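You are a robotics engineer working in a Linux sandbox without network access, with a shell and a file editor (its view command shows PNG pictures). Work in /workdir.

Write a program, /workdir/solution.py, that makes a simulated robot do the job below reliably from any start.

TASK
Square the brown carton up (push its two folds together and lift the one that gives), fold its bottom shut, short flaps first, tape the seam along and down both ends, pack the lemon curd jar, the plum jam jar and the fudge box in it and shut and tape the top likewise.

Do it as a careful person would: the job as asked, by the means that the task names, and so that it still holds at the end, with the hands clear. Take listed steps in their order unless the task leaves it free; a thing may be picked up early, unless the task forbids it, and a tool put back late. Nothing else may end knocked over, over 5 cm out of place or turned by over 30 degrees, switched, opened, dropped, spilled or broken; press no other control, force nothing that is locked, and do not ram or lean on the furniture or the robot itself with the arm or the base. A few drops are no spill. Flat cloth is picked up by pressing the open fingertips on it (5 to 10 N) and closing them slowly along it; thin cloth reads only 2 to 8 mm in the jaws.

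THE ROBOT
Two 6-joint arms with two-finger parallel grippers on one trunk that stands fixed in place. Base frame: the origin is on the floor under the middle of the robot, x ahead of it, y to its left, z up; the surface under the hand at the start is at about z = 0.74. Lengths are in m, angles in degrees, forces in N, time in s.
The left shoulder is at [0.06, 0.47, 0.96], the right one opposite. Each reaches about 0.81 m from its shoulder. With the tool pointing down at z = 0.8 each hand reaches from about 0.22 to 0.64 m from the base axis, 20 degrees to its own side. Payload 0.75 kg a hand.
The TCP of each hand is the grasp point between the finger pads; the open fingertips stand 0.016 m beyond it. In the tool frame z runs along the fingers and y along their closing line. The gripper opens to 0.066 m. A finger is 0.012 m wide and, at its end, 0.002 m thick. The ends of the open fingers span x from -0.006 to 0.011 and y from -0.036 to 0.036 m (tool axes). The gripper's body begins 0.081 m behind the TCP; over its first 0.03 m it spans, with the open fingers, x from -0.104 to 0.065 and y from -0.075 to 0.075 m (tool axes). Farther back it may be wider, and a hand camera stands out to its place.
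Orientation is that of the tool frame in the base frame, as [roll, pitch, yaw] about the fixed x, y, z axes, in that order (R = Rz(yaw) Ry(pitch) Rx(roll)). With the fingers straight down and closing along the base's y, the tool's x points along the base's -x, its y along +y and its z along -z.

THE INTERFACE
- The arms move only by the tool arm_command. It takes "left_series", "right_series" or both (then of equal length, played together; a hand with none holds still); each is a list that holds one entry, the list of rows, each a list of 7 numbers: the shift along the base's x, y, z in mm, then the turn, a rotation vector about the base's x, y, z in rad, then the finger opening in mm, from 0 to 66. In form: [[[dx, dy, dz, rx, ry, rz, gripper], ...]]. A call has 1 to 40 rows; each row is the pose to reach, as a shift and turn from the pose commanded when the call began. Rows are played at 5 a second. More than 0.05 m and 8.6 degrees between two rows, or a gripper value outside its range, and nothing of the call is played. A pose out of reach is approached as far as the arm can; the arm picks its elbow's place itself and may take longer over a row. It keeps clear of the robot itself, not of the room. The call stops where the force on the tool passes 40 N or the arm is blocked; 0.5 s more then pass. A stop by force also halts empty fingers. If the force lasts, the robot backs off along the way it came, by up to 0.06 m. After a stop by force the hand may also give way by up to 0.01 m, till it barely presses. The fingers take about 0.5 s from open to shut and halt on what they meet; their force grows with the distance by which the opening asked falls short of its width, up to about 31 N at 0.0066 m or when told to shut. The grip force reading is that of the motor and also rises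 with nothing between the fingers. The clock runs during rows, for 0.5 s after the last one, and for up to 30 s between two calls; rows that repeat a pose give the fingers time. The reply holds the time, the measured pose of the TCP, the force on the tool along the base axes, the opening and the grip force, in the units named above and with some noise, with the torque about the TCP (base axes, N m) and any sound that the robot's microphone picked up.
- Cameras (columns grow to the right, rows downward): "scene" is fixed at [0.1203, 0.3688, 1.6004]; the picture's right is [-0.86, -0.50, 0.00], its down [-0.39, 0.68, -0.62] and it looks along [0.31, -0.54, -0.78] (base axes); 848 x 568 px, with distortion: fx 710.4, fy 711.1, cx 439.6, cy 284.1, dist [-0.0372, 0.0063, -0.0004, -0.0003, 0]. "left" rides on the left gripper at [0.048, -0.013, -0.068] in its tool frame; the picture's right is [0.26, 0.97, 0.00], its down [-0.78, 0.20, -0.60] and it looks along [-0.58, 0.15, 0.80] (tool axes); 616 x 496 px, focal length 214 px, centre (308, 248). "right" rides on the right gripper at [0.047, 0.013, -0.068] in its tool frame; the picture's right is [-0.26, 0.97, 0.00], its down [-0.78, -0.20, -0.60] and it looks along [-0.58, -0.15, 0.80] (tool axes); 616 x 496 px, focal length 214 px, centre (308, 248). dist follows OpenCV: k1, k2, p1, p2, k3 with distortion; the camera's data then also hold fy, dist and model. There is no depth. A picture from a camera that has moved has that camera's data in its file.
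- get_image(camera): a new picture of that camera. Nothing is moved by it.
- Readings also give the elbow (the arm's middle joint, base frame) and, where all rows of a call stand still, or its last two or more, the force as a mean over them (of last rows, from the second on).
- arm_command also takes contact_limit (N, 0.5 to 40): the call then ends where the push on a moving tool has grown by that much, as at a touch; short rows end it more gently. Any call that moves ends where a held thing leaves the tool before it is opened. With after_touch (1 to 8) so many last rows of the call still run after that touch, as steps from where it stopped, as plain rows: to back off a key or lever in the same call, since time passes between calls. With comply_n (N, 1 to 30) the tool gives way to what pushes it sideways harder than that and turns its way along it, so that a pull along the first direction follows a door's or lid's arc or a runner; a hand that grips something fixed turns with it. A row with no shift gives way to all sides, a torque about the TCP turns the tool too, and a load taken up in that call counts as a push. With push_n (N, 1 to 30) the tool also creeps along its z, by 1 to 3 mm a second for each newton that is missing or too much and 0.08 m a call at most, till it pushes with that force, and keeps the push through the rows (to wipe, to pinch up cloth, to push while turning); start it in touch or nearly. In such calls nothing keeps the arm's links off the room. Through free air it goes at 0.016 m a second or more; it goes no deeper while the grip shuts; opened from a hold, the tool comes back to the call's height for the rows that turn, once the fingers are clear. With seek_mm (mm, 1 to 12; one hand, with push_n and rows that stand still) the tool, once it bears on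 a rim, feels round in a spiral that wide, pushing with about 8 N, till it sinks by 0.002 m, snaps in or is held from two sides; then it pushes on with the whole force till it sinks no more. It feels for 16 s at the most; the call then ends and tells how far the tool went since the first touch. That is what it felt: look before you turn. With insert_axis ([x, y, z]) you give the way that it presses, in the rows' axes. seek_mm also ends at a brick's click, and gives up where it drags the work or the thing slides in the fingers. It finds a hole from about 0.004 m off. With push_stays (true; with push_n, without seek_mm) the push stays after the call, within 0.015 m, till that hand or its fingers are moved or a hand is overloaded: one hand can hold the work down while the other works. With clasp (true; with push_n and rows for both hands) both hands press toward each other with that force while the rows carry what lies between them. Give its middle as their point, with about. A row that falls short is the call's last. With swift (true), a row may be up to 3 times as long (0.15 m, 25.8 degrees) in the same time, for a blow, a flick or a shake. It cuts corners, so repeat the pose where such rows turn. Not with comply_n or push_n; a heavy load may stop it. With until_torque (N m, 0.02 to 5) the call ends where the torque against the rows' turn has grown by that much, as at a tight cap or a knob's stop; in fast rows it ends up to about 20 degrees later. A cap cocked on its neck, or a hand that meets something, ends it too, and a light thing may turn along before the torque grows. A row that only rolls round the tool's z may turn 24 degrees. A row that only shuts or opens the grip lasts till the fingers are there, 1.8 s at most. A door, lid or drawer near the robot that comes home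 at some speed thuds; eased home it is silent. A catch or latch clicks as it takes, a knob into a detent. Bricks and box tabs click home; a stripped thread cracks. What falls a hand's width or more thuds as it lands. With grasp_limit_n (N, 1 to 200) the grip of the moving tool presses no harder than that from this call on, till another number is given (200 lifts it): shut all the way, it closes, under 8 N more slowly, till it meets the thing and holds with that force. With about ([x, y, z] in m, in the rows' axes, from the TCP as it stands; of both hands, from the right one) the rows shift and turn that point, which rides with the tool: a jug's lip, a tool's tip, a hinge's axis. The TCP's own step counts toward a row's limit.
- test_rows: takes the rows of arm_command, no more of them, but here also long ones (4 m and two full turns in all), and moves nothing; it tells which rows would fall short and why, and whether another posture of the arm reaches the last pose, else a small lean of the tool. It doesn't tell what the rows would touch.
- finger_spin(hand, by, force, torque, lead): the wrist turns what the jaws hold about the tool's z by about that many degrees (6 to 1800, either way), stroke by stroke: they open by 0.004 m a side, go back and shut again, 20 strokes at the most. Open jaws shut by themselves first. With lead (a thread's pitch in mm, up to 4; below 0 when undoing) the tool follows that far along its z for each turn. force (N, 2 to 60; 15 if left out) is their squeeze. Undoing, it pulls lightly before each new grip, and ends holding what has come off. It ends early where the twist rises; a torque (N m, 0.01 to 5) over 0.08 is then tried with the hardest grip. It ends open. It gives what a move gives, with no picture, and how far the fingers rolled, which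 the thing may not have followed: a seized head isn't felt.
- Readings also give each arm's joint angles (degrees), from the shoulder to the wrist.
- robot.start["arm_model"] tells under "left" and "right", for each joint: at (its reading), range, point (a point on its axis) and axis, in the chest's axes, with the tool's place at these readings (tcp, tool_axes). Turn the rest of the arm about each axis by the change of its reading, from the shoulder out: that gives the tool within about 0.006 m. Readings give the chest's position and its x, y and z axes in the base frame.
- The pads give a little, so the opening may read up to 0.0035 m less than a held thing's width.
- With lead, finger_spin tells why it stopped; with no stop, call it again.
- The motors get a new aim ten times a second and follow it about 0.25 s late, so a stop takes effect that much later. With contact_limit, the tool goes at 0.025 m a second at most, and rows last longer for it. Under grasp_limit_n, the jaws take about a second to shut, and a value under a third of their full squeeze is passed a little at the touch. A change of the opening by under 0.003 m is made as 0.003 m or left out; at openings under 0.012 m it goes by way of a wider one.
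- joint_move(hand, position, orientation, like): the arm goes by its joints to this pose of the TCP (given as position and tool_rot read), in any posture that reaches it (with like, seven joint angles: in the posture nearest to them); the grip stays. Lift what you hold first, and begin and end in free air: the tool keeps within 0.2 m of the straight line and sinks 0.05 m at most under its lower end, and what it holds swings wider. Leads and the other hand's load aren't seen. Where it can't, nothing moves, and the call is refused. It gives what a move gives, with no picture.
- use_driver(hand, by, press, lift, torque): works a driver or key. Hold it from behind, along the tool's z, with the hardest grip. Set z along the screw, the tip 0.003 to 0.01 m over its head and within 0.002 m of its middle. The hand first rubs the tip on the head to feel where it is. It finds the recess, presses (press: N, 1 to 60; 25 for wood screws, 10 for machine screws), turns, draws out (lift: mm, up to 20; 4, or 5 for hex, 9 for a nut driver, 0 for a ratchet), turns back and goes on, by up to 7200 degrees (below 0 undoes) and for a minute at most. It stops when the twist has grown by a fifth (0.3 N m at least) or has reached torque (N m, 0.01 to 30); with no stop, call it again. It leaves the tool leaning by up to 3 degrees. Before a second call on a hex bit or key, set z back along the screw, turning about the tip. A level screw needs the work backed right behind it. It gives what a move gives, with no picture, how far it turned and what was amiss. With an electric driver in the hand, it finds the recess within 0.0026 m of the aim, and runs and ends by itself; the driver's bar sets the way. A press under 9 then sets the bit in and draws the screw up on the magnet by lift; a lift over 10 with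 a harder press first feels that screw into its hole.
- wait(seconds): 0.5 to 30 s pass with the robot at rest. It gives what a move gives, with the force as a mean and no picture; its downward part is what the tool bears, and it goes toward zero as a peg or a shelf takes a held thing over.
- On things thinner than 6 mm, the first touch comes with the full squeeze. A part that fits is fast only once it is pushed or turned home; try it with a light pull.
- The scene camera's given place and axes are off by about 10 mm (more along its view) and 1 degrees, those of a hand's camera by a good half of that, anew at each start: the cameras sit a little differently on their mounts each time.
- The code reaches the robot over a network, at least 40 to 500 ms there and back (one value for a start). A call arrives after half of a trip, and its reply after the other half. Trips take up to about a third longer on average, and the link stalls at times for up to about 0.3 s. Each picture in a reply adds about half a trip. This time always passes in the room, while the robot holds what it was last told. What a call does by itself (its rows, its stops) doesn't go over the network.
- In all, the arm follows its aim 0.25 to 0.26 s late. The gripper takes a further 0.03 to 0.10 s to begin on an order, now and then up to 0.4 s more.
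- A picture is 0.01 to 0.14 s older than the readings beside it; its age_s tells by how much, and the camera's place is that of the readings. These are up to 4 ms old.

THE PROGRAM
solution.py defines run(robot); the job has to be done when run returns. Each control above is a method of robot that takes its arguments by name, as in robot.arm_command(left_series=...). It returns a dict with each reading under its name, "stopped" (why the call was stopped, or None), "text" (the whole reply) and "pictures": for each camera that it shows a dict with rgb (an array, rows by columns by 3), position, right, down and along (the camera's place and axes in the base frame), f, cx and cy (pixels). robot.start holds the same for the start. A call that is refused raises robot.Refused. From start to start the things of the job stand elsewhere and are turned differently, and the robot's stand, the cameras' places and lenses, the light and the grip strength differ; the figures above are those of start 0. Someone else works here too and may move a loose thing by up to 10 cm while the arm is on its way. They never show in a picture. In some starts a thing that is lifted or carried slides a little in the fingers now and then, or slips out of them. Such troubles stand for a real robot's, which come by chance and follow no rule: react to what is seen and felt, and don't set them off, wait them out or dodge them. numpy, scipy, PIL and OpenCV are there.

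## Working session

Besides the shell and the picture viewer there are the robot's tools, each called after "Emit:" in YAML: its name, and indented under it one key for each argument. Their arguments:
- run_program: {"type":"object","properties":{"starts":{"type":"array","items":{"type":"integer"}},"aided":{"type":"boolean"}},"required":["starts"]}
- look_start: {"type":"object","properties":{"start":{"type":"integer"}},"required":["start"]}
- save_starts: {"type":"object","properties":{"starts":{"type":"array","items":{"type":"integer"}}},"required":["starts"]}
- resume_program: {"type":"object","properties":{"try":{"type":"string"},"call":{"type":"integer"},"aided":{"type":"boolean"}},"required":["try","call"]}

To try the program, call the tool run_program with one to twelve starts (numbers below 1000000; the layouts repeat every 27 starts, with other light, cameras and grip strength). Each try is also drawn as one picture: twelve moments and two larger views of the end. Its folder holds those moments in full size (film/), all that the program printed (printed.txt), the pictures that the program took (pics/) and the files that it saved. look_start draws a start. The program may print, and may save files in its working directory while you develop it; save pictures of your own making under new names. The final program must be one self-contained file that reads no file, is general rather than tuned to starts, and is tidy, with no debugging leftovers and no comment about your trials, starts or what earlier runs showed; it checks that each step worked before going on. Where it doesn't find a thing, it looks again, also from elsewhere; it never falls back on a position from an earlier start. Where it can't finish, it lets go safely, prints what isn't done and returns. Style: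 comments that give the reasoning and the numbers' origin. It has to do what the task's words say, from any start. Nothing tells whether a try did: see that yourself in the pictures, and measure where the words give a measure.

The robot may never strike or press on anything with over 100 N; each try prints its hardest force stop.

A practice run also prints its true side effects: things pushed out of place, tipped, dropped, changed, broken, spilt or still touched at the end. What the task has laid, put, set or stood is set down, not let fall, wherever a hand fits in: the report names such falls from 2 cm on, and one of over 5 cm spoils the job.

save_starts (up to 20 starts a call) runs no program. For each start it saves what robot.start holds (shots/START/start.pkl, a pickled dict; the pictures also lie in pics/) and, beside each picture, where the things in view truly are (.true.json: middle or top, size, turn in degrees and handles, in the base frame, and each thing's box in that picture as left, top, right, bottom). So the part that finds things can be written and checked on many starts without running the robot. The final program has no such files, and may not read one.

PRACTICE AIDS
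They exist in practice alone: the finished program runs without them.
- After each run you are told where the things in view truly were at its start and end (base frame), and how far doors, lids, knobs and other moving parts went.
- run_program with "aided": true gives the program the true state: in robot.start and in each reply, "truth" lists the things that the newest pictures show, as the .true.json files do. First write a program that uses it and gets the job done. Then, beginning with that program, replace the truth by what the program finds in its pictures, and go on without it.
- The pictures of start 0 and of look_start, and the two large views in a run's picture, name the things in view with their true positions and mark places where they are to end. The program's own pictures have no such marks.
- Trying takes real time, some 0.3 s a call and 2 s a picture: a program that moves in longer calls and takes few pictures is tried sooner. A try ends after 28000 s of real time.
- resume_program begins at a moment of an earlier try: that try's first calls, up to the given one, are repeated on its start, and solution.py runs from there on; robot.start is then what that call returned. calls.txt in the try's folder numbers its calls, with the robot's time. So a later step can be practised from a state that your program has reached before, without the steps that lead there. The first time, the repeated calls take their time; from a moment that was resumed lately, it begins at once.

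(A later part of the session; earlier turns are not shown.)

Emit:
run_program:
  starts: [4,11,0,25]
  aided: true

```text
start 4: the program ran to its end; ended at 658 s after 437 calls; force stops 1, the hardest at 40 N; side effects: none; picture: runs/080_start4/film.png
truly, at the start (base frame, m): brown carton middle [0.341, -0.131, 0.742], turned -44.0 degrees; lemon curd jar middle [0.315, 0.182, 0.772], turned -136.0 degrees; brown carton inside top [0.312, -0.161, 0.818], turned -44.0 degrees; plum jam jar middle [0.387, 0.087, 0.772], turned 77.0 degrees; fudge box middle [0.463, 0.229, 0.757], turned 36.0 degrees; brown carton left wall middle [0.319, -0.11, 0.748], turned to 2.0 degrees (shut 90.0, open 0.0); brown carton left bottom flap middle [0.262, -0.169, 0.748], turned to 0.0 degrees (shut 90.0, open 0.0); brown carton left top flap middle [0.377, -0.051, 0.748], turned to 0.0 degrees (shut 90.0, open 0.0); brown carton front bottom flap middle [0.281, -0.193, 0.742], turned to 0.0 degrees (shut 90.0, open 0.0); brown carton front top flap middle [0.401, -0.069, 0.742], turned to 0.0 degrees (shut 90.0, open 0.0); brown carton back wall middle [0.449, -0.235, 0.751], turned to 178.0 degrees (shut 90.0, open 0.0); brown carton back bottom flap middle [0.389, -0.297, 0.751], turned to 0.0 degrees (shut 90.0, open 0.0); brown carton back top flap middle [0.509, -0.173, 0.751], turned to 0.0 degrees (shut 90.0, open 0.0); red tape gun middle [0.422, -0.47, 0.769], turned 20.0 degrees
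truly, at the end (base frame, m): brown carton middle [0.411, -0.136, 0.79], turned -171.0 degrees; lemon curd jar middle [0.402, -0.099, 0.775], turned -37.0 degrees; brown carton inside top [0.399, -0.06, 0.748], turned -171.0 degrees; plum jam jar middle [0.406, -0.026, 0.771], turned 105.0 degrees; fudge box middle [0.344, -0.074, 0.764], turned -85.0 degrees; red tape gun middle [0.423, -0.468, 0.769], turned 19.0 degrees; brown carton front top flap middle [0.413, -0.146, 0.875], turned to -14.9 degrees (shut 90.0, open 0.0); brown carton right top flap middle [0.325, -0.072, 0.857], turned to 53.5 degrees (shut 90.0, open 0.0); brown carton right wall middle [0.295, -0.076, 0.79], turned to 90.6 degrees (shut 90.0, open 0.0); brown carton back top flap middle [0.388, 0.026, 0.875], turned to -15.3 degrees (shut 90.0, open 0.0)
truly, parts that move: brown carton left wall turns from 90 (shut) to 0 (open) degrees: 2 at the start, 2 to 135 on the way, 90.6 at the end; brown carton left bottom flap turns from 90 (shut) to 0 (open) degrees: 0 at the start, 0 to 168.8 on the way, 89.7 at the end; brown carton left top flap turns from 90 (shut) to 0 (open) degrees: 0 at the start, 0 to 117.6 on the way, 68.4 at the end; brown carton front bottom flap turns from 90 (shut) to 0 (open) degrees: 0 at the start, -2.2 to 90.5 on the way, 90 at the end; brown carton front top flap turns from 90 (shut) to 0 (open) degrees: 0 at the start, -49 to 3 on the way, -14.9 at the end; brown carton back wall turns from 90 (shut) to 0 (open) degrees: 178 at the start, 45 to 178 on the way, 89.4 at the end; brown carton back bottom flap turns from 90 (shut) to 0 (open) degrees: 0 at the start, 0 to 90.6 on the way, 90 at the end; brown carton back top flap turns from 90 (shut) to 0 (open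) degrees: 0 at the start, -54.3 to 7.2 on the way, -15.3 at the end

start 11: the program ran to its end; ended at 715 s after 466 calls; force stops 0; side effects: none; picture: runs/080_start11/film.png
truly, at the start (base frame, m): brown carton middle [0.494, -0.057, 0.742], turned -88.0 degrees; lemon curd jar middle [0.336, 0.157, 0.772], turned 67.0 degrees; brown carton inside top [0.452, -0.058, 0.818], turned -88.0 degrees; plum jam jar middle [0.69, 0.217, 0.772], turned 40.0 degrees; fudge box middle [0.558, 0.223, 0.757], turned 90.0 degrees; brown carton left bottom flap middle [0.411, -0.029, 0.748], turned to 0.0 degrees (shut 90.0, open 0.0); brown carton front bottom flap middle [0.408, -0.06, 0.742], turned to 0.0 degrees (shut 90.0, open 0.0); brown carton back bottom flap middle [0.413, -0.209, 0.751], turned to 0.0 degrees (shut 90.0, open 0.0); brown carton left wall middle [0.493, -0.027, 0.748], turned to 2.0 degrees (shut 90.0, open 0.0); brown carton right bottom flap middle [0.418, -0.239, 0.744], turned to -0.0 degrees (shut 90.0, open 0.0); brown carton back wall middle [0.499, -0.207, 0.751], turned to 178.0 degrees (shut 90.0, open 0.0); brown carton left top flap middle [0.576, -0.024, 0.748], turned to 0.0 degrees (shut 90.0, open 0.0); brown carton right wall middle [0.5, -0.237, 0.744], turned to 2.0 degrees (shut 90.0, open 0.0); brown carton front top flap middle [0.581, -0.054, 0.742], turned to 0.0 degrees (shut 90.0, open 0.0); brown carton back top flap middle [0.586, -0.204, 0.751], turned to 0.0 degrees (shut 90.0, open 0.0)
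truly, at the end (base frame, m): brown carton middle [0.352, -0.16, 0.79], turned 158.0 degrees; brown carton front top flap middle [0.367, -0.124, 0.838], turned to 90.3 degrees (shut 90.0, open 0.0); brown carton left top flap middle [0.441, -0.114, 0.831], turned to 94.6 degrees (shut 90.0, open 0.0); red tape gun middle [0.555, -0.489, 0.769], turned -17.0 degrees; brown carton right top flap middle [0.315, -0.06, 0.834], turned to 90.0 degrees (shut 90.0, open 0.0); brown carton left wall middle [0.477, -0.127, 0.79], turned to 87.5 degrees (shut 90.0, open 0.0); brown carton front bottom flap middle [0.367, -0.124, 0.742], turned to 90.0 degrees (shut 90.0, open 0.0); brown carton back top flap middle [0.39, -0.05, 0.838], turned to 90.3 degrees (shut 90.0, open 0.0); brown carton right wall middle [0.279, -0.047, 0.79], turned to 87.5 degrees (shut 90.0, open 0.0)
truly, parts that move: brown carton left bottom flap turns from 90 (shut) to 0 (open) degrees: 0 at the start, 0 to 169.4 on the way, 90 at the end; brown carton front bottom flap turns from 90 (shut) to 0 (open) degrees: 0 at the start, -1.9 to 90.4 on the way, 90 at the end; brown carton back bottom flap turns from 90 (shut) to 0 (open) degrees: 0 at the start, 0 to 90.4 on the way, 90 at the end; brown carton left wall turns from 90 (shut) to 0 (open) degrees: 2 at the start, 2 to 135 on the way, 87.5 at the end; brown carton right bottom flap turns from 90 (shut) to 0 (open) degrees: -0 at the start, -0 to 165.3 on the way, 89.7 at the end; brown carton back wall turns from 90 (shut) to 0 (open) degrees: 178 at the start, 45 to 178 on the way, 92.5 at the end; brown carton left top flap turns from 90 (shut) to 0 (open) degrees: 0 at the start, 0 to 167.6 on the way, 94.6 at the end; brown carton right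 wall turns from 90 (shut) to 0 (open) degrees: 2 at the start, 2 to 135 on the way, 87.5 at the end

start 0: the program ran to its end; ended at 719 s after 458 calls; force stops 3, the hardest at 48 N; side effects: gift fudge broken; picture: runs/080_start0/film.png
truly, at the start (base frame, m): brown carton middle [0.396, -0.131, 0.742], turned -110.0 degrees; lemon curd jar middle [0.314, 0.042, 0.772], turned 162.0 degrees; brown carton inside top [0.356, -0.117, 0.818], turned -110.0 degrees; plum jam jar middle [0.558, 0.129, 0.772], turned -64.0 degrees; fudge box middle [0.434, 0.211, 0.757], turned -163.0 degrees; brown carton left bottom flap middle [0.329, -0.075, 0.748], turned to 0.0 degrees (shut 90.0, open 0.0); brown carton left wall middle [0.406, -0.103, 0.748], turned to 2.0 degrees (shut 90.0, open 0.0); brown carton front bottom flap middle [0.315, -0.102, 0.742], turned to 0.0 degrees (shut 90.0, open 0.0); brown carton back bottom flap middle [0.264, -0.243, 0.751], turned to 0.0 degrees (shut 90.0, open 0.0); brown carton back wall middle [0.345, -0.272, 0.751], turned to 178.0 degrees (shut 90.0, open 0.0); brown carton left top flap middle [0.484, -0.131, 0.748], turned to 0.0 degrees (shut 90.0, open 0.0); brown carton front top flap middle [0.477, -0.16, 0.742], turned to 0.0 degrees (shut 90.0, open 0.0); brown carton back top flap middle [0.426, -0.301, 0.751], turned to 0.0 degrees (shut 90.0, open 0.0)
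truly, at the end (base frame, m): brown carton middle [0.373, -0.09, 0.79], turned -165.0 degrees; lemon curd jar middle [0.355, -0.049, 0.815], turned -153.0 degrees; brown carton inside top [0.354, -0.016, 0.748], turned -165.0 degrees; plum jam jar middle [0.374, 0.024, 0.779], turned -41.0 degrees; fudge box middle [0.339, -0.02, 0.763], turned 108.0 degrees; brown carton front top flap middle [0.376, -0.102, 0.874], turned to -17.7 degrees (shut 90.0, open 0.0); red tape gun middle [0.5, -0.52, 0.769], turned -24.0 degrees; brown carton back top flap middle [0.325, 0.07, 0.874], turned to -21.1 degrees (shut 90.0, open 0.0); brown carton right top flap middle [0.281, -0.034, 0.85], turned to 66.2 degrees (shut 90.0, open 0.0); brown carton back wall middle [0.328, 0.057, 0.79], turned to 92.5 degrees (shut 90.0, open 0.0)
truly, parts that move: brown carton left bottom flap turns from 90 (shut) to 0 (open) degrees: 0 at the start, 0 to 168.8 on the way, 89.7 at the end; brown carton left wall turns from 90 (shut) to 0 (open) degrees: 2 at the start, 2 to 135 on the way, 87.5 at the end; brown carton front bottom flap turns from 90 (shut) to 0 (open) degrees: 0 at the start, -1.8 to 90.4 on the way, 90 at the end; brown carton back bottom flap turns from 90 (shut) to 0 (open) degrees: 0 at the start, 0 to 90.4 on the way, 90 at the end; brown carton back wall turns from 90 (shut) to 0 (open) degrees: 178 at the start, 45 to 178 on the way, 92.5 at the end; brown carton left top flap turns from 90 (shut) to 0 (open) degrees: 0 at the start, -7 to 107 on the way, 63.1 at the end; brown carton front top flap turns from 90 (shut) to 0 (open) degrees: 0 at the start, -48.8 to 2.2 on the way, -17.7 at the end; brown carton back top flap turns from 90 (shut) to 0 (open) degrees: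 0 at the start, -56.3 to 6.8 on the way, -21.1 at the end

start 25: the program ran to its end; ended at 274 s after 151 calls; force stops 0; side effects: none; picture: runs/080_start25/film.png
truly, at the start (base frame, m): brown carton middle [0.414, -0.262, 0.742], turned -43.0 degrees; lemon curd jar middle [0.465, 0.028, 0.772], turned 92.0 degrees; brown carton inside top [0.385, -0.293, 0.818], turned -43.0 degrees; plum jam jar middle [0.629, -0.045, 0.772], turned -136.0 degrees; fudge box middle [0.38, 0.051, 0.757], turned -110.0 degrees; brown carton left bottom flap middle [0.336, -0.303, 0.748], turned to 0.0 degrees (shut 90.0, open 0.0); brown carton front bottom flap middle [0.355, -0.326, 0.742], turned to 0.0 degrees (shut 90.0, open 0.0); brown carton left wall middle [0.392, -0.242, 0.748], turned to 2.0 degrees (shut 90.0, open 0.0); brown carton back bottom flap middle [0.466, -0.427, 0.751], turned to 0.0 degrees (shut 90.0, open 0.0); brown carton left top flap middle [0.448, -0.181, 0.748], turned to 0.0 degrees (shut 90.0, open 0.0); brown carton back wall middle [0.524, -0.364, 0.751], turned to 178.0 degrees (shut 90.0, open 0.0); brown carton front top flap middle [0.472, -0.199, 0.742], turned to 0.0 degrees (shut 90.0, open 0.0); brown carton back top flap middle [0.583, -0.3, 0.751], turned to 0.0 degrees (shut 90.0, open 0.0); red tape gun middle [0.437, -0.631, 0.769], turned 30.0 degrees
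truly, at the end (base frame, m): brown carton middle [0.414, -0.262, 0.742], turned -43.0 degrees; lemon curd jar middle [0.462, -0.799, 0.772], turned -13.0 degrees; brown carton inside top [0.385, -0.293, 0.818], turned -43.0 degrees; plum jam jar middle [0.629, -0.045, 0.772], turned -136.0 degrees; fudge box middle [0.357, -0.905, 0.757], turned 137.0 degrees; brown carton left bottom flap middle [0.336, -0.303, 0.748], turned to 0.0 degrees (shut 90.0, open 0.0); brown carton front bottom flap middle [0.355, -0.326, 0.742], turned to 0.0 degrees (shut 90.0, open 0.0); brown carton back bottom flap middle [0.466, -0.427, 0.751], turned to 0.0 degrees (shut 90.0, open 0.0); brown carton left wall middle [0.392, -0.242, 0.748], turned to 2.0 degrees (shut 90.0, open 0.0); red tape gun middle [0.437, -0.631, 0.769], turned 30.0 degrees; brown carton back wall middle [0.524, -0.364, 0.751], turned to 178.0 degrees (shut 90.0, open 0.0); brown carton left top flap middle [0.448, -0.181, 0.748], turned to 0.0 degrees (shut 90.0, open 0.0); brown carton front top flap middle [0.472, -0.199, 0.742], turned to 0.0 degrees (shut 90.0, open 0.0); brown carton back top flap middle [0.583, -0.3, 0.751], turned to 0.0 degrees (shut 90.0, open 0.0)
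truly, parts that move: brown carton left bottom flap turns from 90 (shut) to 0 (open) degrees: 0 at the start, 0 to 0 on the way, 0 at the end; brown carton front bottom flap turns from 90 (shut) to 0 (open) degrees: 0 at the start, 0 to 0 on the way, 0 at the end; brown carton left wall turns from 90 (shut) to 0 (open) degrees: 2 at the start, 2 to 2 on the way, 2 at the end; brown carton back bottom flap turns from 90 (shut) to 0 (open) degrees: 0 at the start, 0 to 0 on the way, 0 at the end; brown carton left top flap turns from 90 (shut) to 0 (open) degrees: 0 at the start, 0 to 0 on the way, 0 at the end; brown carton back wall turns from 90 (shut) to 0 (open) degrees: 178 at the start, 178 to 178 on the way, 178 at the end; brown carton front top flap turns from 90 (shut) to 0 (open) degrees: 0 at the start, 0 to 0 on the way, 0 at the end; brown carton back top flap turns from 90 (shut) to 0 (open) degrees: 0 at the start, 0 to 0 on the way, 0 at the end
```

```bash
cd /workdir && for k in 25 4 0 11; do echo "=== $k"; grep -v "^\[[0-9]*\] \[" runs/080_start$k/out.txt | grep -v "^\[[0-9]*\] look" | cut -c1-220 | head -40; done; cat src/g1_goods.py
```

```text
=== 25
Trouble: no hand can take the second jar
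Trouble: the left hand cannot reach [0.47 0.1  1.11]
[62] NO good second jar r s0.43 u1 [ 0.604 -0.046  0.   ] d[-25  -1] 0 tilt 0 z 0.772
Trouble: the second jar is not to be seen
[78] NO good second jar r s0.24 u1 [ 0.604 -0.058  0.   ] d[-25 -13] 0 tilt 0 z 0.772
Trouble: the second jar is not to be seen
Trouble: the left hand cannot reach [0.47 0.1  1.11]
[97] NO good second jar r s0.23 u2 [ 0.608 -0.069  0.   ] d[-21 -24] 0 tilt 0 z 0.772
Trouble: the second jar is not to be seen
[113] NO good second jar r s0.34 u1 [ 0.639 -0.045  0.   ] d[10  0] 0 tilt 0 z 0.772
Trouble: the second jar is not to be seen
Trouble: the left hand cannot reach [0.47 0.1  1.11]
[132] NO good second jar r s0.29 u1 [ 0.611 -0.061  0.   ] d[-18 -16] 0 tilt 0 z 0.772
Trouble: the second jar is not to be seen
[148] NO good second jar r s0.23 u1 [ 0.604 -0.057  0.   ] d[-25 -12] 0 tilt 0 z 0.772
Trouble: the second jar is not to be seen
Not done: square the carton up, shut its bottom, tape its bottom and turn it over, pack it, shut its top, tape its top
END {} 273.5 {'left': array([ 1.853, -0.701,  0.   , -2.184, -0.389,  0.481, -1.501]), 'right': array([-2.675, -1.123,  0.   ,  1.146,  5.615, -0.561, -1.616])}
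=== 4
[158] hold_seam:1677 l [354 -60 924] e[ 2 -7 38] F[-4  6 20] w65  C[0.363, -0.154, 0.864] y-20 t90 lbf=94 bbf=90 fbf=90 lw=88 btf=1 
[159] fetch_gun:1606 r [ 384 -495  922] e[0 1 7] F[ 0 -1  3] w55  C[0.363, -0.154, 0.864] y-20 t90 lbf=94 bbf=90 fbf=90 lw=88 btf=1 
[161] fetch_gun:1608 r [ 386 -498  813] e[1 2 8] F[ 2 -1  2] w55  C[0.363, -0.154, 0.864] y-20 t90 lbf=94 bbf=90 fbf=90 lw=88 btf=1 
[163] fetch_gun:1610 r [ 383 -499  799] e[0 1 7] F[1 0 2] w55  C[0.363, -0.154, 0.864] y-20 t90 lbf=94 bbf=90 fbf=90 lw=88 btf=1 
[164] fetch_gun:1611 r [ 378 -499  763] e[-4  1  6] F[-2  1  4] w55  C[0.363, -0.154, 0.864] y-20 t90 lbf=94 bbf=90 fbf=90 lw=88 btf=1 
[165] fetch_gun:1612 r [ 384 -498  764] e[-4  2  5] F[-4  0  1] w55  C[0.363, -0.154, 0.864] y-20 t90 lbf=94 bbf=90 fbf=90 lw=88 btf=1 
[166] fetch_gun:1614 r [ 384 -498  764] e[-3  2  5] F[-4  2  2] w22  C[0.363, -0.154, 0.864] y-20 t90 lbf=94 bbf=90 fbf=90 lw=88 btf=1 
[167] fetch_gun:1620 r [ 381 -498  804] e[-3  1 -1] F[ 4 -1 -8] w22  C[0.363, -0.154, 0.864] y-20 t90 lbf=94 bbf=90 fbf=90 lw=88 btf=1 
[168] fetch_gun:1621 r [ 378 -495  900] e[-7  4 -5] F[ 1  1 -9] w22  C[0.363, -0.154, 0.864] y-20 t90 lbf=94 bbf=90 fbf=90 lw=88 btf=1 
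[169] fetch_gun:1622 r [ 377 -496  900] e[-7  3 -5] F[  0   2 -10] w22  C[0.363, -0.154, 0.864] y-20 t90 lbf=94 bbf=90 fbf=90 lw=88 btf=1 
[170] fetch_gun:1623 r [ 382 -498 1036] e[-2  1 -9] F[ 1  0 -9] w22  C[0.363, -0.154, 0.864] y-20 t90 lbf=94 bbf=90 fbf=90 lw=88 btf=1 
[173] bring_gun:1685 r [ 495 -493 1166] e[-1 -1 -5] F[-7  1 -9] w22  C[0.363, -0.154, 0.864] y-20 t90 lbf=94 bbf=90 fbf=90 lw=88 rbf=92 btf=1 
[174] bring_gun:1686 r [ 407 -208 1165] e[-2  1 -6] F[-6 -3 -9] w22  C[0.363, -0.154, 0.864] y-20 t90 lbf=94 bbf=90 fbf=90 lw=88 rbf=92 btf=1 
[176] bring_gun:1689 r [ 433  -89 1167] e[-1  3 -7] F[ -7  -7 -11] w22  C[0.363, -0.154, 0.864] y-20 t90 lbf=94 bbf=90 fbf=90 lw=88 btf=1 
[195] finish_strip:1728 l [382  -4 923] e[ 3 -8 39] F[-4  3 23] w50  C[0.363, -0.155, 0.864] y-20 t90 bbf=91 lbf=94 lw=88 fbf=90 
[212] lift_gun:1758 r [ 171   10 1053] e[ 0 -2 -6] F[ 1 -9 -6] w23  C[0.363, -0.155, 0.864] y-20 t90 bbf=91 lbf=94 fbf=90 lw=89 
[213] lift_gun:1759 r [ 171   13 1170] e[ -1   4 -13] F[ 0 -4 -9] w23  C[0.363, -0.155, 0.864] y-20 t90 bbf=91 lbf=94 fbf=90 lw=89 
[214] lift_gun:1760 r [ 218 -218 1225] e[ 0  4 -1] F[0 4 0] w23  C[0.363, -0.155, 0.864] y-20 t90 bbf=91 lbf=94 fbf=90 lw=89 
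[215] lay_strip:1797 l [ 409   59 1041] e[  1  -1 -16] F[ 0  0 -4] w50  C[0.363, -0.155, 0.864] y-20 t90 bbf=91 lbf=94 fbf=90 lw=89 
[216] return_gun:1633 r [ 329 -595 1218] e[ 3  2 -1] F[ 2  0 -1] w23  C[0.363, -0.155, 0.864] y-20 t90 bbf=91 lbf=94 fbf=90 lw=89 
[217] return_gun:1634 r [ 381 -498 1046] e[-3  0  1] F[ 0 -1 -1] w22  C[0.363, -0.155, 0.864] y-20 t90 bbf=91 lbf=94 fbf=90 lw=89 
[218] return_gun:1635 r [ 384 -498  810] e[0 1 5] F[ 0 -1 -1] w22  C[0.363, -0.155, 0.864] y-20 t90 bbf=91 lbf=94 fbf=90 lw=89 
[219] return_gun:1636 r [ 382 -498  775] e[-2  1  6] F[-2  0  2] w22  C[0.363, -0.155, 0.864] y-20 t90 bbf=91 lbf=94 fbf=90 lw=89 
[220] return_gun:1636 r [ 381 -498  769] e[-3  1  6] F[-2  0  3] w22  C[0.363, -0.155, 0.864] y-20 t90 bbf=91 lbf=94 fbf=90 lw=89 
[221] return_gun:1636 r [ 381 -497  765] e[-3  2  8] F[-7  0 14] w22  C[0.363, -0.155, 0.864] y-20 t90 bbf=91 lbf=94 fbf=90 lw=89 
[222] return_gun:1636 r [ 385 -497  764] e[ 1  2 14] F[-10   0  26] w22  C[0.363, -0.155, 0.864] y-20 t90 bbf=91 lbf=94 fbf=90 lw=89 
[223] return_gun:1636 r [ 382 -498  766] e[-2  1  1] F[ 3 -1 -8] w22  C[0.363, -0.155, 0.864] y-20 t90 bbf=91 lbf=94 fbf=90 lw=89 
[224] return_gun:1637 r [ 382 -499  766] e[-2  0  1] F[3 0 0] w50  C[0.363, -0.155, 0.864] y-20 t90 bbf=91 lbf=94 fbf=90 lw=89 
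[225] return_gun:1639 r [ 383 -498  813] e[-1  1  2] F[ 4 -2 -4] w50  C[0.363, -0.155, 0.864] y-20 t90 bbf=91 lbf=94 fbf=90 lw=89 
[226] return_gun:1640 r [ 380 -497  914] e[-4  2 -1] F[ 0  0 -6] w50  C[0.363, -0.155, 0.864] y-20 t90 bbf=91 lbf=94 fbf=90 lw=89 
[228] strip_whole:1804 l [228 -19 991] e[ 0 -1 -4] F[ 2 -8  3] w66 r [ 547 -248  995] e[1 0 0] F[-14  -1  -2] w66  C[0.363, -0.155, 0.864] y-20 t90 lbf=94 lw=89 fbf=90 bbf=91 
[232] STRIP near ..6##### ########999887776666 998885.. far
[303] NO good first jar r s0.29 u1 [ 0.408 -0.065 71.201] d[ 1 -7] 0 tilt 85 z 0.772
Trouble: the first jar is not to be seen
Trouble: the left hand cannot reach [0.47 0.1  1.11]
[358] TROUBLE in ['shut_top', 'pack_and_close', 'work'] 1567 stopped in row 22 (left hand): the force on the tool passed its limit at 40 N (the readings are from after the stop); the commanded pose is now the measured on
Trouble: stopped in row 22 (left hand): the force on the tool passed its limit at 40 N (the readings are from after the stop); the commanded pose is now the measured one
[372] NO carton half shut lr s0.61 u32 [ 0.4   -0.061  8.736] d[ 0 -1] -0.2 ang [ 89 -16  93 -39  85] | C[0.411, -0.136, 0.79] y-171 t90 btf=-15 ftf=-15 rtf=54 ltf=68 bbf=90 lw=91 fbf=90 rbf=90 lbf=90 
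Trouble: the carton is not seen to be half shut
Trouble: the left hand cannot reach [0.47 0.1  1.11]
=== 0
[178] hold_seam:1677 l [350 -63 924] e[ 4 -7 38] F[-4  6 22] w65  C[0.361, -0.154, 0.864] y-19 t90 lbf=93 bbf=90 fbf=90 lw=88 rbf=92 
[179] fetch_gun:1606 r [ 451 -502  920] e[-2  1  6] F[1 0 4] w56  C[0.361, -0.154, 0.864] y-19 t90 lbf=93 bbf=90 fbf=90 lw=88 rbf=92 
[181] fetch_gun:1608 r [ 448 -517  812] e[ 0 -2  7] F[2 0 1] w56  C[0.361, -0.154, 0.864] y-19 t90 lbf=93 bbf=90 fbf=90 lw=88 rbf=92 
[183] fetch_gun:1610 r [ 446 -515  799] e[-1  1  6] F[1 0 3] w56  C[0.361, -0.154, 0.864] y-19 t90 lbf=93 bbf=90 fbf=90 lw=88 rbf=92 
[184] fetch_gun:1610 r [ 446 -518  799] e[-1  0  5] F[2 1 1] w56  C[0.361, -0.154, 0.864] y-19 t90 lbf=93 bbf=90 fbf=90 lw=88 rbf=92 
[185] fetch_gun:1611 r [ 441 -518  762] e[-6  0  3] F[-3  0  4] w56  C[0.361, -0.154, 0.864] y-19 t90 lbf=93 bbf=90 fbf=90 lw=88 rbf=92 
[186] fetch_gun:1612 r [ 446 -519  764] e[-7 -1  2] F[-4  0  0] w56  C[0.361, -0.154, 0.864] y-19 t90 lbf=93 bbf=90 fbf=90 lw=88 rbf=92 
[187] fetch_gun:1614 r [ 448 -516  764] e[-5  2  2] F[-3  1  1] w22  C[0.361, -0.154, 0.864] y-19 t90 lbf=93 bbf=90 fbf=90 lw=88 rbf=92 
[188] fetch_gun:1620 r [ 442 -516  799] e[-4  1 -6] F[  7   0 -10] w22  C[0.361, -0.154, 0.864] y-19 t90 lbf=93 bbf=90 fbf=90 lw=88 rbf=92 
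[189] fetch_gun:1621 r [ 437 -517  893] e[ -9   0 -12] F[  1   0 -10] w22  C[0.361, -0.154, 0.864] y-19 t90 lbf=93 bbf=90 fbf=90 lw=88 rbf=92 
[190] fetch_gun:1622 r [ 437 -517  893] e[ -9   0 -12] F[  1   0 -10] w22  C[0.361, -0.154, 0.864] y-19 t90 lbf=93 bbf=90 fbf=90 lw=88 rbf=92 
[191] fetch_gun:1623 r [ 443 -519 1031] e[ -3  -2 -14] F[ 1  1 -8] w22  C[0.361, -0.154, 0.864] y-19 t90 lbf=93 bbf=90 fbf=90 lw=88 rbf=92 
[194] bring_gun:1685 r [ 491 -483 1165] e[-2  0 -6] F[ -7   2 -10] w22  C[0.361, -0.154, 0.864] y-19 t90 lbf=93 bbf=90 fbf=90 lw=88 rbf=92 
[195] bring_gun:1686 r [ 408 -212 1165] e[ 0 -1 -7] F[ 0  0 -2] w22  C[0.361, -0.154, 0.864] y-19 t90 lbf=93 bbf=90 fbf=90 lw=88 rbf=92 
[197] bring_gun:1689 r [ 427  -94 1166] e[-1  1 -8] F[ -7  -6 -11] w22  C[0.361, -0.154, 0.864] y-19 t90 lbf=93 bbf=90 fbf=90 lw=88 rbf=92 
[216] finish_strip:1728 l [376  -5 924] e[ 5 -8 40] F[-5  4 24] w50  C[0.36, -0.154, 0.864] y-19 t90 bbf=90 lbf=93 lw=88 fbf=90 
[232] lift_gun:1758 r [ 162   -1 1052] e[-1 -3 -6] F[ 1 -8 -5] w22  C[0.36, -0.155, 0.864] y-19 t90 bbf=90 lbf=93 fbf=90 lw=88 
[233] lift_gun:1759 r [ 161    4 1169] e[ -3   4 -14] F[ 0 -4 -8] w22  C[0.36, -0.155, 0.864] y-19 t90 bbf=90 lbf=93 fbf=90 lw=88 
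[234] lift_gun:1760 r [ 216 -226 1226] e[0 5 1] F[1 5 1] w22  C[0.36, -0.155, 0.864] y-19 t90 bbf=90 lbf=93 fbf=90 lw=88 
[235] lay_strip:1797 l [ 401   57 1043] e[  2  -2 -14] F[ 1  0 -4] w50  C[0.36, -0.155, 0.864] y-19 t90 bbf=90 lbf=93 fbf=90 lw=88 
[236] return_gun:1633 r [ 314 -598 1218] e[1 4 0] F[-2  0 -4] w22  C[0.36, -0.155, 0.864] y-19 t90 bbf=90 lbf=93 fbf=90 lw=88 
[237] return_gun:1634 r [ 443 -518 1045] e[-3 -1  0] F[0 0 0] w22  C[0.36, -0.155, 0.864] y-19 t90 bbf=90 lbf=93 fbf=90 lw=88 
[238] return_gun:1635 r [ 445 -518  810] e[-2 -1  6] F[ 1 -1  2] w22  C[0.36, -0.155, 0.864] y-19 t90 bbf=90 lbf=93 fbf=90 lw=88 
[239] return_gun:1636 r [ 441 -519  772] e[-5 -2  3] F[-1 -1  2] w22  C[0.36, -0.155, 0.864] y-19 t90 bbf=90 lbf=93 fbf=90 lw=88 
[240] return_gun:1636 r [ 442 -518  769] e[-4  0  7] F[-5  1 10] w22  C[0.36, -0.155, 0.864] y-19 t90 bbf=90 lbf=93 fbf=90 lw=88 
[241] return_gun:1636 r [ 442 -518  770] e[-4  0  0] F[ 1  0 -4] w22  C[0.36, -0.155, 0.864] y-19 t90 bbf=90 lbf=93 fbf=90 lw=88 
[242] return_gun:1637 r [ 441 -517  769] e[-6  0 -1] F[ 0  1 -4] w50  C[0.36, -0.155, 0.864] y-19 t90 bbf=90 lbf=93 fbf=90 lw=88 
[243] return_gun:1639 r [ 443 -518  813] e[-4 -1 -3] F[ 4  0 -5] w50  C[0.36, -0.155, 0.864] y-19 t90 bbf=90 lbf=93 fbf=90 lw=88 
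[244] return_gun:1640 r [ 440 -517  909] e[-6  0 -6] F[ 1  0 -4] w50  C[0.36, -0.155, 0.864] y-19 t90 bbf=90 lbf=93 fbf=90 lw=88 
[246] strip_whole:1804 l [220 -24 997] e[-1  0  3] F[-1  5  1] w66 r [ 545 -247  993] e[ 0 -2 -2] F[-15  -1  -1] w66  C[0.36, -0.155, 0.864] y-19 t90 lbf=93 lw=88 fbf=90 bbf=90 
[250] STRIP near ..5##### ##########9999888876 898885.. far
[342] TROUBLE in ['pack', 'pack_and_close', 'work'] 1203 stopped in row 1 (right hand): the force on the tool passed its limit at 40 N (the readings are from after the stop); the commanded pose is now the measured one
Trouble: stopped in row 1 (right hand): the force on the tool passed its limit at 40 N (the readings are from after the stop); the commanded pose is now the measured one
Trouble: the left hand cannot reach [0.47 0.1  1.11]
[364] TROUBLE in ['crease', 'shut_top', 'pack_and_close'] 1474 stopped in row 2 (right hand): the force on the tool passed its limit at 48 N (the readings are from after the stop); the commanded pose is now the measured 
Trouble: stopped in row 2 (right hand): the force on the tool passed its limit at 48 N (the readings are from after the stop); the commanded pose is now the measured one
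[393] TROUBLE in ['shut_top', 'pack_and_close', 'work'] 1567 stopped in row 27 (left hand): the force on the tool passed its limit at 40 N (the readings are from after the stop); the commanded pose is now the measured on
Trouble: stopped in row 27 (left hand): the force on the tool passed its limit at 40 N (the readings are from after the stop); the commanded pose is now the measured one
Trouble: the left hand cannot reach [0.47 0.1  1.11]
Trouble: the right hand cannot reach [0.53 0.02 0.98]
=== 11
[175] hold_seam:1677 l [346 -62 924] e[ 2 -7 37] F[-5  6 20] w65  C[0.36, -0.152, 0.864] y-19 t90 lbf=94 bbf=90 fbf=90 lw=88 rbf=91 
[176] fetch_gun:1606 r [ 483 -491  916] e[-6  2  1] F[-6  0  0] w56  C[0.36, -0.152, 0.864] y-19 t90 lbf=94 bbf=90 fbf=90 lw=88 rbf=91 
[178] fetch_gun:1608 r [ 497 -499  812] e[0 1 6] F[2 0 2] w56  C[0.36, -0.152, 0.864] y-19 t90 lbf=94 bbf=90 fbf=90 lw=88 rbf=91 
[180] fetch_gun:1610 r [ 495 -499  798] e[-4  1  4] F[-3  0  2] w56  C[0.36, -0.152, 0.864] y-19 t90 lbf=94 bbf=90 fbf=90 lw=88 rbf=91 
[181] fetch_gun:1610 r [ 497 -499  798] e[-6  1  2] F[-6  1  1] w56  C[0.36, -0.152, 0.864] y-19 t90 lbf=94 bbf=90 fbf=90 lw=88 rbf=91 
[182] fetch_gun:1611 r [ 499 -499  765] e[-4  1  4] F[-2  0  3] w56  C[0.36, -0.152, 0.864] y-19 t90 lbf=94 bbf=90 fbf=90 lw=88 rbf=91 
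[183] fetch_gun:1614 r [ 497 -500  763] e[-5  1  3] F[-2  0  4] w23  C[0.36, -0.152, 0.864] y-19 t90 lbf=94 bbf=90 fbf=90 lw=88 rbf=91 
[184] fetch_gun:1620 r [ 493 -500  797] e[-6  0 -8] F[ 8  0 -9] w22  C[0.36, -0.152, 0.864] y-19 t90 lbf=94 bbf=90 fbf=90 lw=88 rbf=91 
[185] fetch_gun:1621 r [ 490 -500  890] e[ -8  -1 -15] F[ 0  0 -8] w22  C[0.36, -0.152, 0.864] y-19 t90 lbf=94 bbf=90 fbf=90 lw=88 rbf=91 
[186] fetch_gun:1622 r [ 491 -500  892] e[ -8   0 -13] F[ 1  0 -8] w22  C[0.36, -0.152, 0.864] y-19 t90 lbf=94 bbf=90 fbf=90 lw=88 rbf=91 
[187] fetch_gun:1623 r [ 497 -500 1029] e[ -1   0 -16] F[ 1  0 -8] w22  C[0.36, -0.152, 0.864] y-19 t90 lbf=94 bbf=90 fbf=90 lw=88 rbf=91 
[190] bring_gun:1685 r [ 496 -485 1164] e[  5  -1 -10] F[ 9 -2  2] w22  C[0.36, -0.152, 0.864] y-19 t90 lbf=94 bbf=90 fbf=90 lw=88 rbf=91 
[191] bring_gun:1686 r [ 404 -206 1165] e[ 1  2 -9] F[-1 -1 -6] w22  C[0.36, -0.152, 0.864] y-19 t90 lbf=94 bbf=90 fbf=90 lw=88 rbf=91 
[193] bring_gun:1689 r [ 425  -91 1169] e[ 0  0 -9] F[ -8  -6 -11] w22  C[0.36, -0.152, 0.864] y-19 t90 lbf=94 bbf=90 fbf=90 lw=88 rbf=91 
[212] finish_strip:1728 l [373  -6 925] e[ 4 -8 40] F[-6  6 25] w50  C[0.359, -0.153, 0.864] y-19 t90 bbf=90 lbf=94 lw=88 fbf=90 rbf=91 
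[229] lift_gun:1758 r [ 143   12 1046] e[ 0 -4 -5] F[ 2 -8 -6] w23  C[0.362, -0.155, 0.864] y-19 t90 bbf=90 lbf=94 lw=88 fbf=90 rbf=91 
[230] lift_gun:1759 r [ 143   18 1157] e[ -2   4 -19] F[  0   2 -10] w23  C[0.362, -0.155, 0.864] y-19 t90 bbf=90 lbf=94 lw=88 fbf=90 rbf=91 
[231] lift_gun:1760 r [ 212 -220 1229] e[0 5 1] F[1 4 1] w23  C[0.362, -0.155, 0.864] y-19 t90 bbf=90 lbf=94 lw=88 fbf=90 rbf=91 
[232] lay_strip:1797 l [ 399   57 1043] e[  2  -1 -14] F[ 1 -1 -4] w50  C[0.362, -0.155, 0.864] y-19 t90 bbf=90 lbf=94 rbf=91 fbf=90 lw=88 
[233] return_gun:1633 r [ 322 -583 1220] e[ 4  2 -2] F[ 2  0 -5] w23  C[0.362, -0.155, 0.864] y-19 t90 bbf=90 lbf=94 rbf=91 fbf=90 lw=88 
[234] return_gun:1634 r [ 495 -501 1041] e[-4 -1 -5] F[-8  2 -8] w23  C[0.362, -0.155, 0.864] y-19 t90 bbf=90 lbf=94 rbf=91 fbf=90 lw=88 
[235] return_gun:1635 r [ 497 -500  810] e[-1  0  4] F[0 0 2] w22  C[0.362, -0.155, 0.864] y-19 t90 bbf=90 lbf=94 rbf=91 fbf=90 lw=88 
[236] return_gun:1636 r [ 497 -500  774] e[-2  0  5] F[2 0 2] w22  C[0.362, -0.155, 0.864] y-19 t90 bbf=90 lbf=94 rbf=91 fbf=90 lw=88 
[237] return_gun:1636 r [ 497 -500  769] e[-1  0  6] F[2 0 2] w22  C[0.362, -0.155, 0.864] y-19 t90 bbf=90 lbf=94 rbf=91 fbf=90 lw=88 
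[238] return_gun:1636 r [ 498 -500  765] e[-1  0  8] F[-2 -1  8] w22  C[0.362, -0.155, 0.864] y-19 t90 bbf=90 lbf=94 rbf=91 fbf=90 lw=88 
[239] return_gun:1636 r [ 500 -500  764] e[ 1  0 13] F[-6  0 17] w22  C[0.362, -0.155, 0.864] y-19 t90 bbf=90 lbf=94 rbf=91 fbf=90 lw=88 
[240] return_gun:1636 r [ 497 -500  765] e[-1  0  0] F[ 4  0 -1] w22  C[0.362, -0.155, 0.864] y-19 t90 bbf=90 lbf=94 rbf=91 fbf=90 lw=88 
[241] return_gun:1637 r [ 495 -500  764] e[-3 -1  0] F[ 5  0 -2] w50  C[0.362, -0.155, 0.864] y-19 t90 bbf=90 lbf=94 rbf=91 fbf=90 lw=88 
[242] return_gun:1639 r [ 490 -500  804] e[-8 -1 -6] F[ 0 -1 -4] w50  C[0.362, -0.155, 0.864] y-19 t90 bbf=90 lbf=94 rbf=91 fbf=90 lw=88 
[243] return_gun:1640 r [ 494 -500  907] e[-4  0 -8] F[-1  0 -4] w50  C[0.362, -0.155, 0.864] y-19 t90 bbf=90 lbf=94 rbf=91 fbf=90 lw=88 
[245] strip_whole:1804 l [217 -23 996] e[-2  0  2] F[ 1 -1  4] w66 r [ 541 -249  994] e[ 0 -2 -1] F[-16  -1  -2] w66  C[0.362, -0.155, 0.864] y-19 t90 lbf=94 lw=88 rbf=91 fbf=90 bbf=90 
[249] STRIP near ..9##### ############99988877 88777611 far
[300] NO good fudge box r s0.60 u0 [ 0.327 -0.061 67.03 ] d[-5 -1] -5 tilt 0 z 0.765
Trouble: the fudge box is not to be seen
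Trouble: the left hand cannot reach [0.47 0.1  1.11]
[385] hold_seam:1677 l [333 -69 851] e[  4 -13  40] F[-4  5 20] w65  C[0.352, -0.159, 0.79] y158 t90 rtf=90 btf=90 ftf=90 rbf=90 ltf=95 bbf=90 fbf=90 lbf=90 lw=88 
[386] fetch_gun:1606 r [ 490 -493  919] e[-1  4  4] F[-7  0  0] w56  C[0.352, -0.159, 0.79] y158 t90 rtf=90 btf=90 ftf=90 rbf=90 ltf=95 bbf=90 fbf=90 lbf=90 lw=88 
[388] fetch_gun:1608 r [ 500 -499  814] e[3 4 9] F[1 0 3] w56  C[0.352, -0.159, 0.79] y158 t90 rtf=90 btf=90 ftf=90 rbf=90 ltf=95 bbf=90 fbf=90 lbf=90 
[390] fetch_gun:1610 r [ 497 -502  798] e[1 3 7] F[-2  0  2] w56  C[0.352, -0.159, 0.79] y158 t90 rtf=90 btf=90 ftf=90 rbf=90 ltf=95 bbf=90 fbf=90 lbf=90 
[391] fetch_gun:1610 r [ 496 -502  798] e[-2  3  5] F[-8  0  1] w56  C[0.352, -0.159, 0.79] y158 t90 rtf=90 btf=90 ftf=90 rbf=90 ltf=95 bbf=90 fbf=90 lbf=90 


# ---------------------------------------------------------------- the work

CLEAR = 0.99    # fingertips at this height pass over the carton with its flaps up
# Out of the other arm's way, with the fingers down.
REST = {hand: (np.array([0.30, 0.42 * side, 1.04]), frame(-Z, Y), 66) for hand, side in SIDE.items()}
# Where the carton stands while both hands crease the bottom's short flaps.
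CREASING_PLACE = np.array([0.41, -0.08, 0])
# Where it stands for taping and packing. With the seam at this yaw the right arm stays short
# of its full stretch and of its straight wrist all along the strip.
WORK_PLACE, WORK_YAW = np.array([0.39, -0.08, 0]), -22


class Worker:
    def __init__(self, arms, eyes):
        self.arms, self.eyes = arms, eyes

    def make_way(self, hand):
        """Takes the other hand to its own side."""
        other = "left" if hand == "right" else "right"
        if self.arms.aim(other)[0][1] * SIDE[other] < 0.35:
            self.arms.swing(**{other: REST[other]})


def hand_outline():
    """Points on the open gripper, in tool axes: fingers, their rail, the camera and its mount."""
    points = []
    for z, x, y in ((0.016, 0.011, 0.036), (-0.015, 0.019, 0.049), (-0.045, 0.027, 0.062),
                    (-0.065, 0.027, 0.075)):
        points += [(a * x, b * y, z) for a in (-1, 0, 1) for b in (-1, 1)]
    for x, z in ((0.06, -0.065), (-0.06, -0.09), (-0.115, -0.09), (-0.115, -0.13)):
        points += [(x, y, z) for y in (-0.03, 0, 0.03)]
    return np.array(points)


def clearance(pose, others):
    """How far the gripper stays from the table and the other goods."""
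    points = pose[0] + hand_outline() @ pose[1].T
    gaps = [points[6:, 2].min() - TABLE]
    for other in others:
        local = np.abs((points - other.centre) @ other.axes) - other.size / 2
        gaps.append(np.linalg.norm(np.maximum(local, 0), axis=1).min())
    return min(gaps)


class Packer(Worker):
    """Moves the goods: first out of the way, later into the carton."""

    taken = None    # the hand that holds a good, and the pose that it took it in
    leftmost = 0

    def others(self, name):
        return [good for key, good in self.eyes.goods.items() if key != name]

    def best_grip(self, hand, good, others, tilts=range(-70, 71, 5), offset=0):
        """The grip that has the most room and the least tilt; or None.

        The fingers close level, across the fudge box or the jar, and take it near its top so
        that the hand stays high in the carton. Tilting about the closing line adds reach, and
        so does an offset from the fudge box's middle; for that last resort less margin will do.
        """
        best = None
        for yaw, tilt in itertools.product(good.closing_yaws(), tilts):
            R = about(heading(yaw), tilt) @ frame(-Z, heading(yaw))
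            point = good.centre - (0 if good.round else offset) * unit(level(R[:, 2]) + 1e-6)
            pose = level(point, good.top - 0.008 - 0.00015 * abs(tilt)), R
            margin = self.arms.comfort(hand, pose, raised(pose, 0.05), raised(pose, 0.1))
            if margin < 6 - 150 * offset:
                continue
            room = clearance(pose, others)
            score = (2000 * min(room, 0.025) + 4 * min(margin, 12) - abs(tilt)
                     - abs(inverse(hand, *pose)[6]) / 20)
            if room > 0.004 and (best is None or score > best[0]):
                best = score, pose

    def best_put(self, hand, good, pose, place, others):
        """How a good that is held by this grip had best stand at a place; or None. It is turned
        as suits this arm and, after the left hand, the right one that takes it next."""
        choices = []
        for yaw in range(0, 360, 15):
            there = Good(level(place, good.centre[2]), yaw, good.size)
            goal = there.carry(good, pose)
            margin = self.arms.comfort(hand, goal, raised(goal, 0.05), raised(goal, 0.1))
            if margin >= 8 and clearance(goal, others) > 0.004:
                wrist = np.abs(inverse(hand, *goal) - inverse(hand, *pose))[4:].sum()
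                choices.append((wrist / 30 - min(margin, 15), yaw, there))
        for _, _, there in sorted(choices):
            if hand == "right" or self.best_grip("right", there, others, range(-40, 41, 10)):
                return there
            if good.round:
                break
        return None

    def pick(self, hand, name, pose):
        """Takes a good and lifts it over the others. Returns the pose that the hand took it in."""
        arms, good = self.arms, self.eyes.goods[name]

        def look():
            seen = self.eyes.good(name, hand)
            return seen.centre + pose[0] - good.centre, about(Z, seen.turn_from(good)) @ pose[1]
        self.make_way(hand)
        arms.swing(**{hand: (*raised(pose, 0.1), 66)})
        arms.go(0.1, **{hand: raised(look(), 0.04)})
        grip = look()
        arms.settle(**{hand: raised(grip, 0.035)})
        arms.shift(0.08, **{hand: -0.035 * Z})
        arms.settle(1, **{hand: grip})
        arms.grip(hand, 200 if good.round else FUDGE_GRIP)
        self.taken = hand, arms.pose(hand)
        self.check_held(hand, name)
        arms.shift(0.1, **{hand: 0.1 * Z})
        self.check_held(hand, name)
        return self.taken[1]

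    def check_held(self, hand, name):
        if abs(self.arms.width(hand) - 1000 * self.eyes.goods[name].width) > 7:
            raise Trouble(f"the fingers do not hold the {name}")

    def put(self, hand, pose):
        """Sets down what the hand holds in this pose, and lifts the hand clear."""
        arms = self.arms
        arms.swing(**{hand: raised(pose, 0.1)})
        arms.go(0.12, **{hand: raised(pose, 0.02)})
        arms.settle(1, **{hand: raised(pose, 0.02)})
        self.taken = None
        arms.set_down(hand, 0.02)
        arms.release(hand)
        arms.shift(0.12, **{hand: 0.1 * Z})

    def put_back(self):
        """After a trouble: a good that is still held goes back to where it was taken from."""
        if self.taken and self.arms.width(self.taken[0]) > 20:
            hand, pose = self.taken
            if np.linalg.norm(level(self.arms.pose(hand)[0] - pose[0])) > 0.02:
                self.arms.rise(CLEAR, [hand])
                self.arms.swing(**{hand: (level(pose[0], CLEAR), pose[1])})
                self.put(hand, pose)
            else:
                self.arms.go(0.06, **{hand: pose})
        self.taken = None

    def move_good(self, hand, name, pose, there):
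        """Carries a good to a free place on the table."""
        pose = self.pick(hand, name, pose)
        pose, self.eyes.goods[name] = there.carry(self.eyes.goods[name], pose), there
        self.put(hand, pose)
        self.eyes.good(name, hand)

    def handover_places(self, name):
        """Free places beside the carton, the nearest to the right arm first. The table reaches
        0.04 m past x = 0.33 and y = 0.085, and as far left as any good has stood."""
        places = [np.array([x, y, 0]) for x in np.arange(0.33, 0.5, 0.02)
                  for y in np.arange(max(0.085, self.leftmost - 0.01), -0.08, -0.02)]
        free = [place for place in places if self.eyes.carton.distance(place) > 0.055
                and all(np.linalg.norm(level(other.centre) - place) > 0.1 for other in self.others(name))]
        return sorted(free, key=lambda place: np.linalg.norm(place - shoulder("right")))

    def plan_move(self, name, stores, offset):
        """The hand, the grip and the place for a good's next move toward the store; or None."""
        good, others = self.eyes.goods[name], self.others(name)
        stores = [store for store in stores if all(np.linalg.norm(level(other.centre) - store) > 0.08 for other in others)]
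        for hand, places in (("right", stores), ("left", self.handover_places(name))):
            pose = self.best_grip(hand, good, others, offset=offset)
            for place in places if pose else ():
                there = self.best_put(hand, good, pose, place, others)
                if there:
                    return hand, name, pose, there
        return None

    def clear_goods(self):
        """Stands the goods beyond the gun, where the right hand can take them from above."""
        goods = self.eyes.goods
        self.leftmost = max(self.leftmost, *(good.centre[1] for good in goods.values()))
        beyond = self.eyes.gun.centre[1] - 0.2
        stores = [np.array([x, beyond - y, 0]) for x, y in ((0.36, 0.11), (0.47, 0), (0.36, 0))]
        for _ in range(10):
            waiting = sorted((name for name in goods if goods[name].centre[1] > beyond + 0.1),
                             key=lambda name: np.linalg.norm(goods[name].centre - shoulder("right")))
            if not waiting:
                return
            plans = (self.plan_move(name, stores, offset) for offset in (0, 0.015, 0.03) for name in waiting)
            plan = next(filter(None, plans), None)
            if not plan:
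                break
            self.move_good(*plan)
        raise Trouble("no hand can take the " + " or the ".join(waiting))

    def pack(self, name):
        """Puts a good in its place in the carton, with the fingers closing along its length.

        The fudge box goes across the near end, tipped so that the gripper's rail stays inside
        the flaps. The jars stand side by side next to it, short of the far flap's sweep.
        """
        arms, eyes = self.arms, self.eyes
        good = eyes.goods[name]
        pose = self.best_grip("right", good, self.others(name), [0])
        if not pose:
            raise Trouble(f"the right hand cannot take the {name} from above")
        depth = self.pick("right", name, pose)[0][2] - TABLE
        along, aside, tip = PACKING[name]

        def goal():
            box = eyes.carton
            R = about(box.n, tip) @ frame(-Z, -box.u)
            height = depth * cosd(tip) + good.width / 2 * sind(tip)
            return level(box.centre, TABLE + 2 * CARD + height) + along * box.u + aside * box.n, R

        def lookout():
            return level(eyes.carton.centre, CLEAR + 0.02), frame(-Z, -eyes.carton.u)
        arms.swing(right=swung("right", lookout(), -10))
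        arms.swing(right=lookout())
        eyes.box("spread", "right")
        arms.go(0.12, right=[raised(goal(), 0.17), raised(goal(), 0.11)])
        arms.settle(right=raised(goal(), 0.11))
        self.check_held("right", name)
        arms.shift(0.08, right=-0.09 * Z)
        self.taken = None
        eyes.goods[name] = Good(level(goal()[0], good.centre[2] + 2 * CARD), eyes.carton.yaw + 90, good.size)
        arms.set_down("right", 0.02)
        arms.release("right", 1000 * good.width + 8)
        arms.go(0.1, right=[raised(goal(), 0.1), raised(goal(), 0.17), (*lookout(), 66)])
        eyes.good(name, "right", TABLE + 2 * CARD)
```

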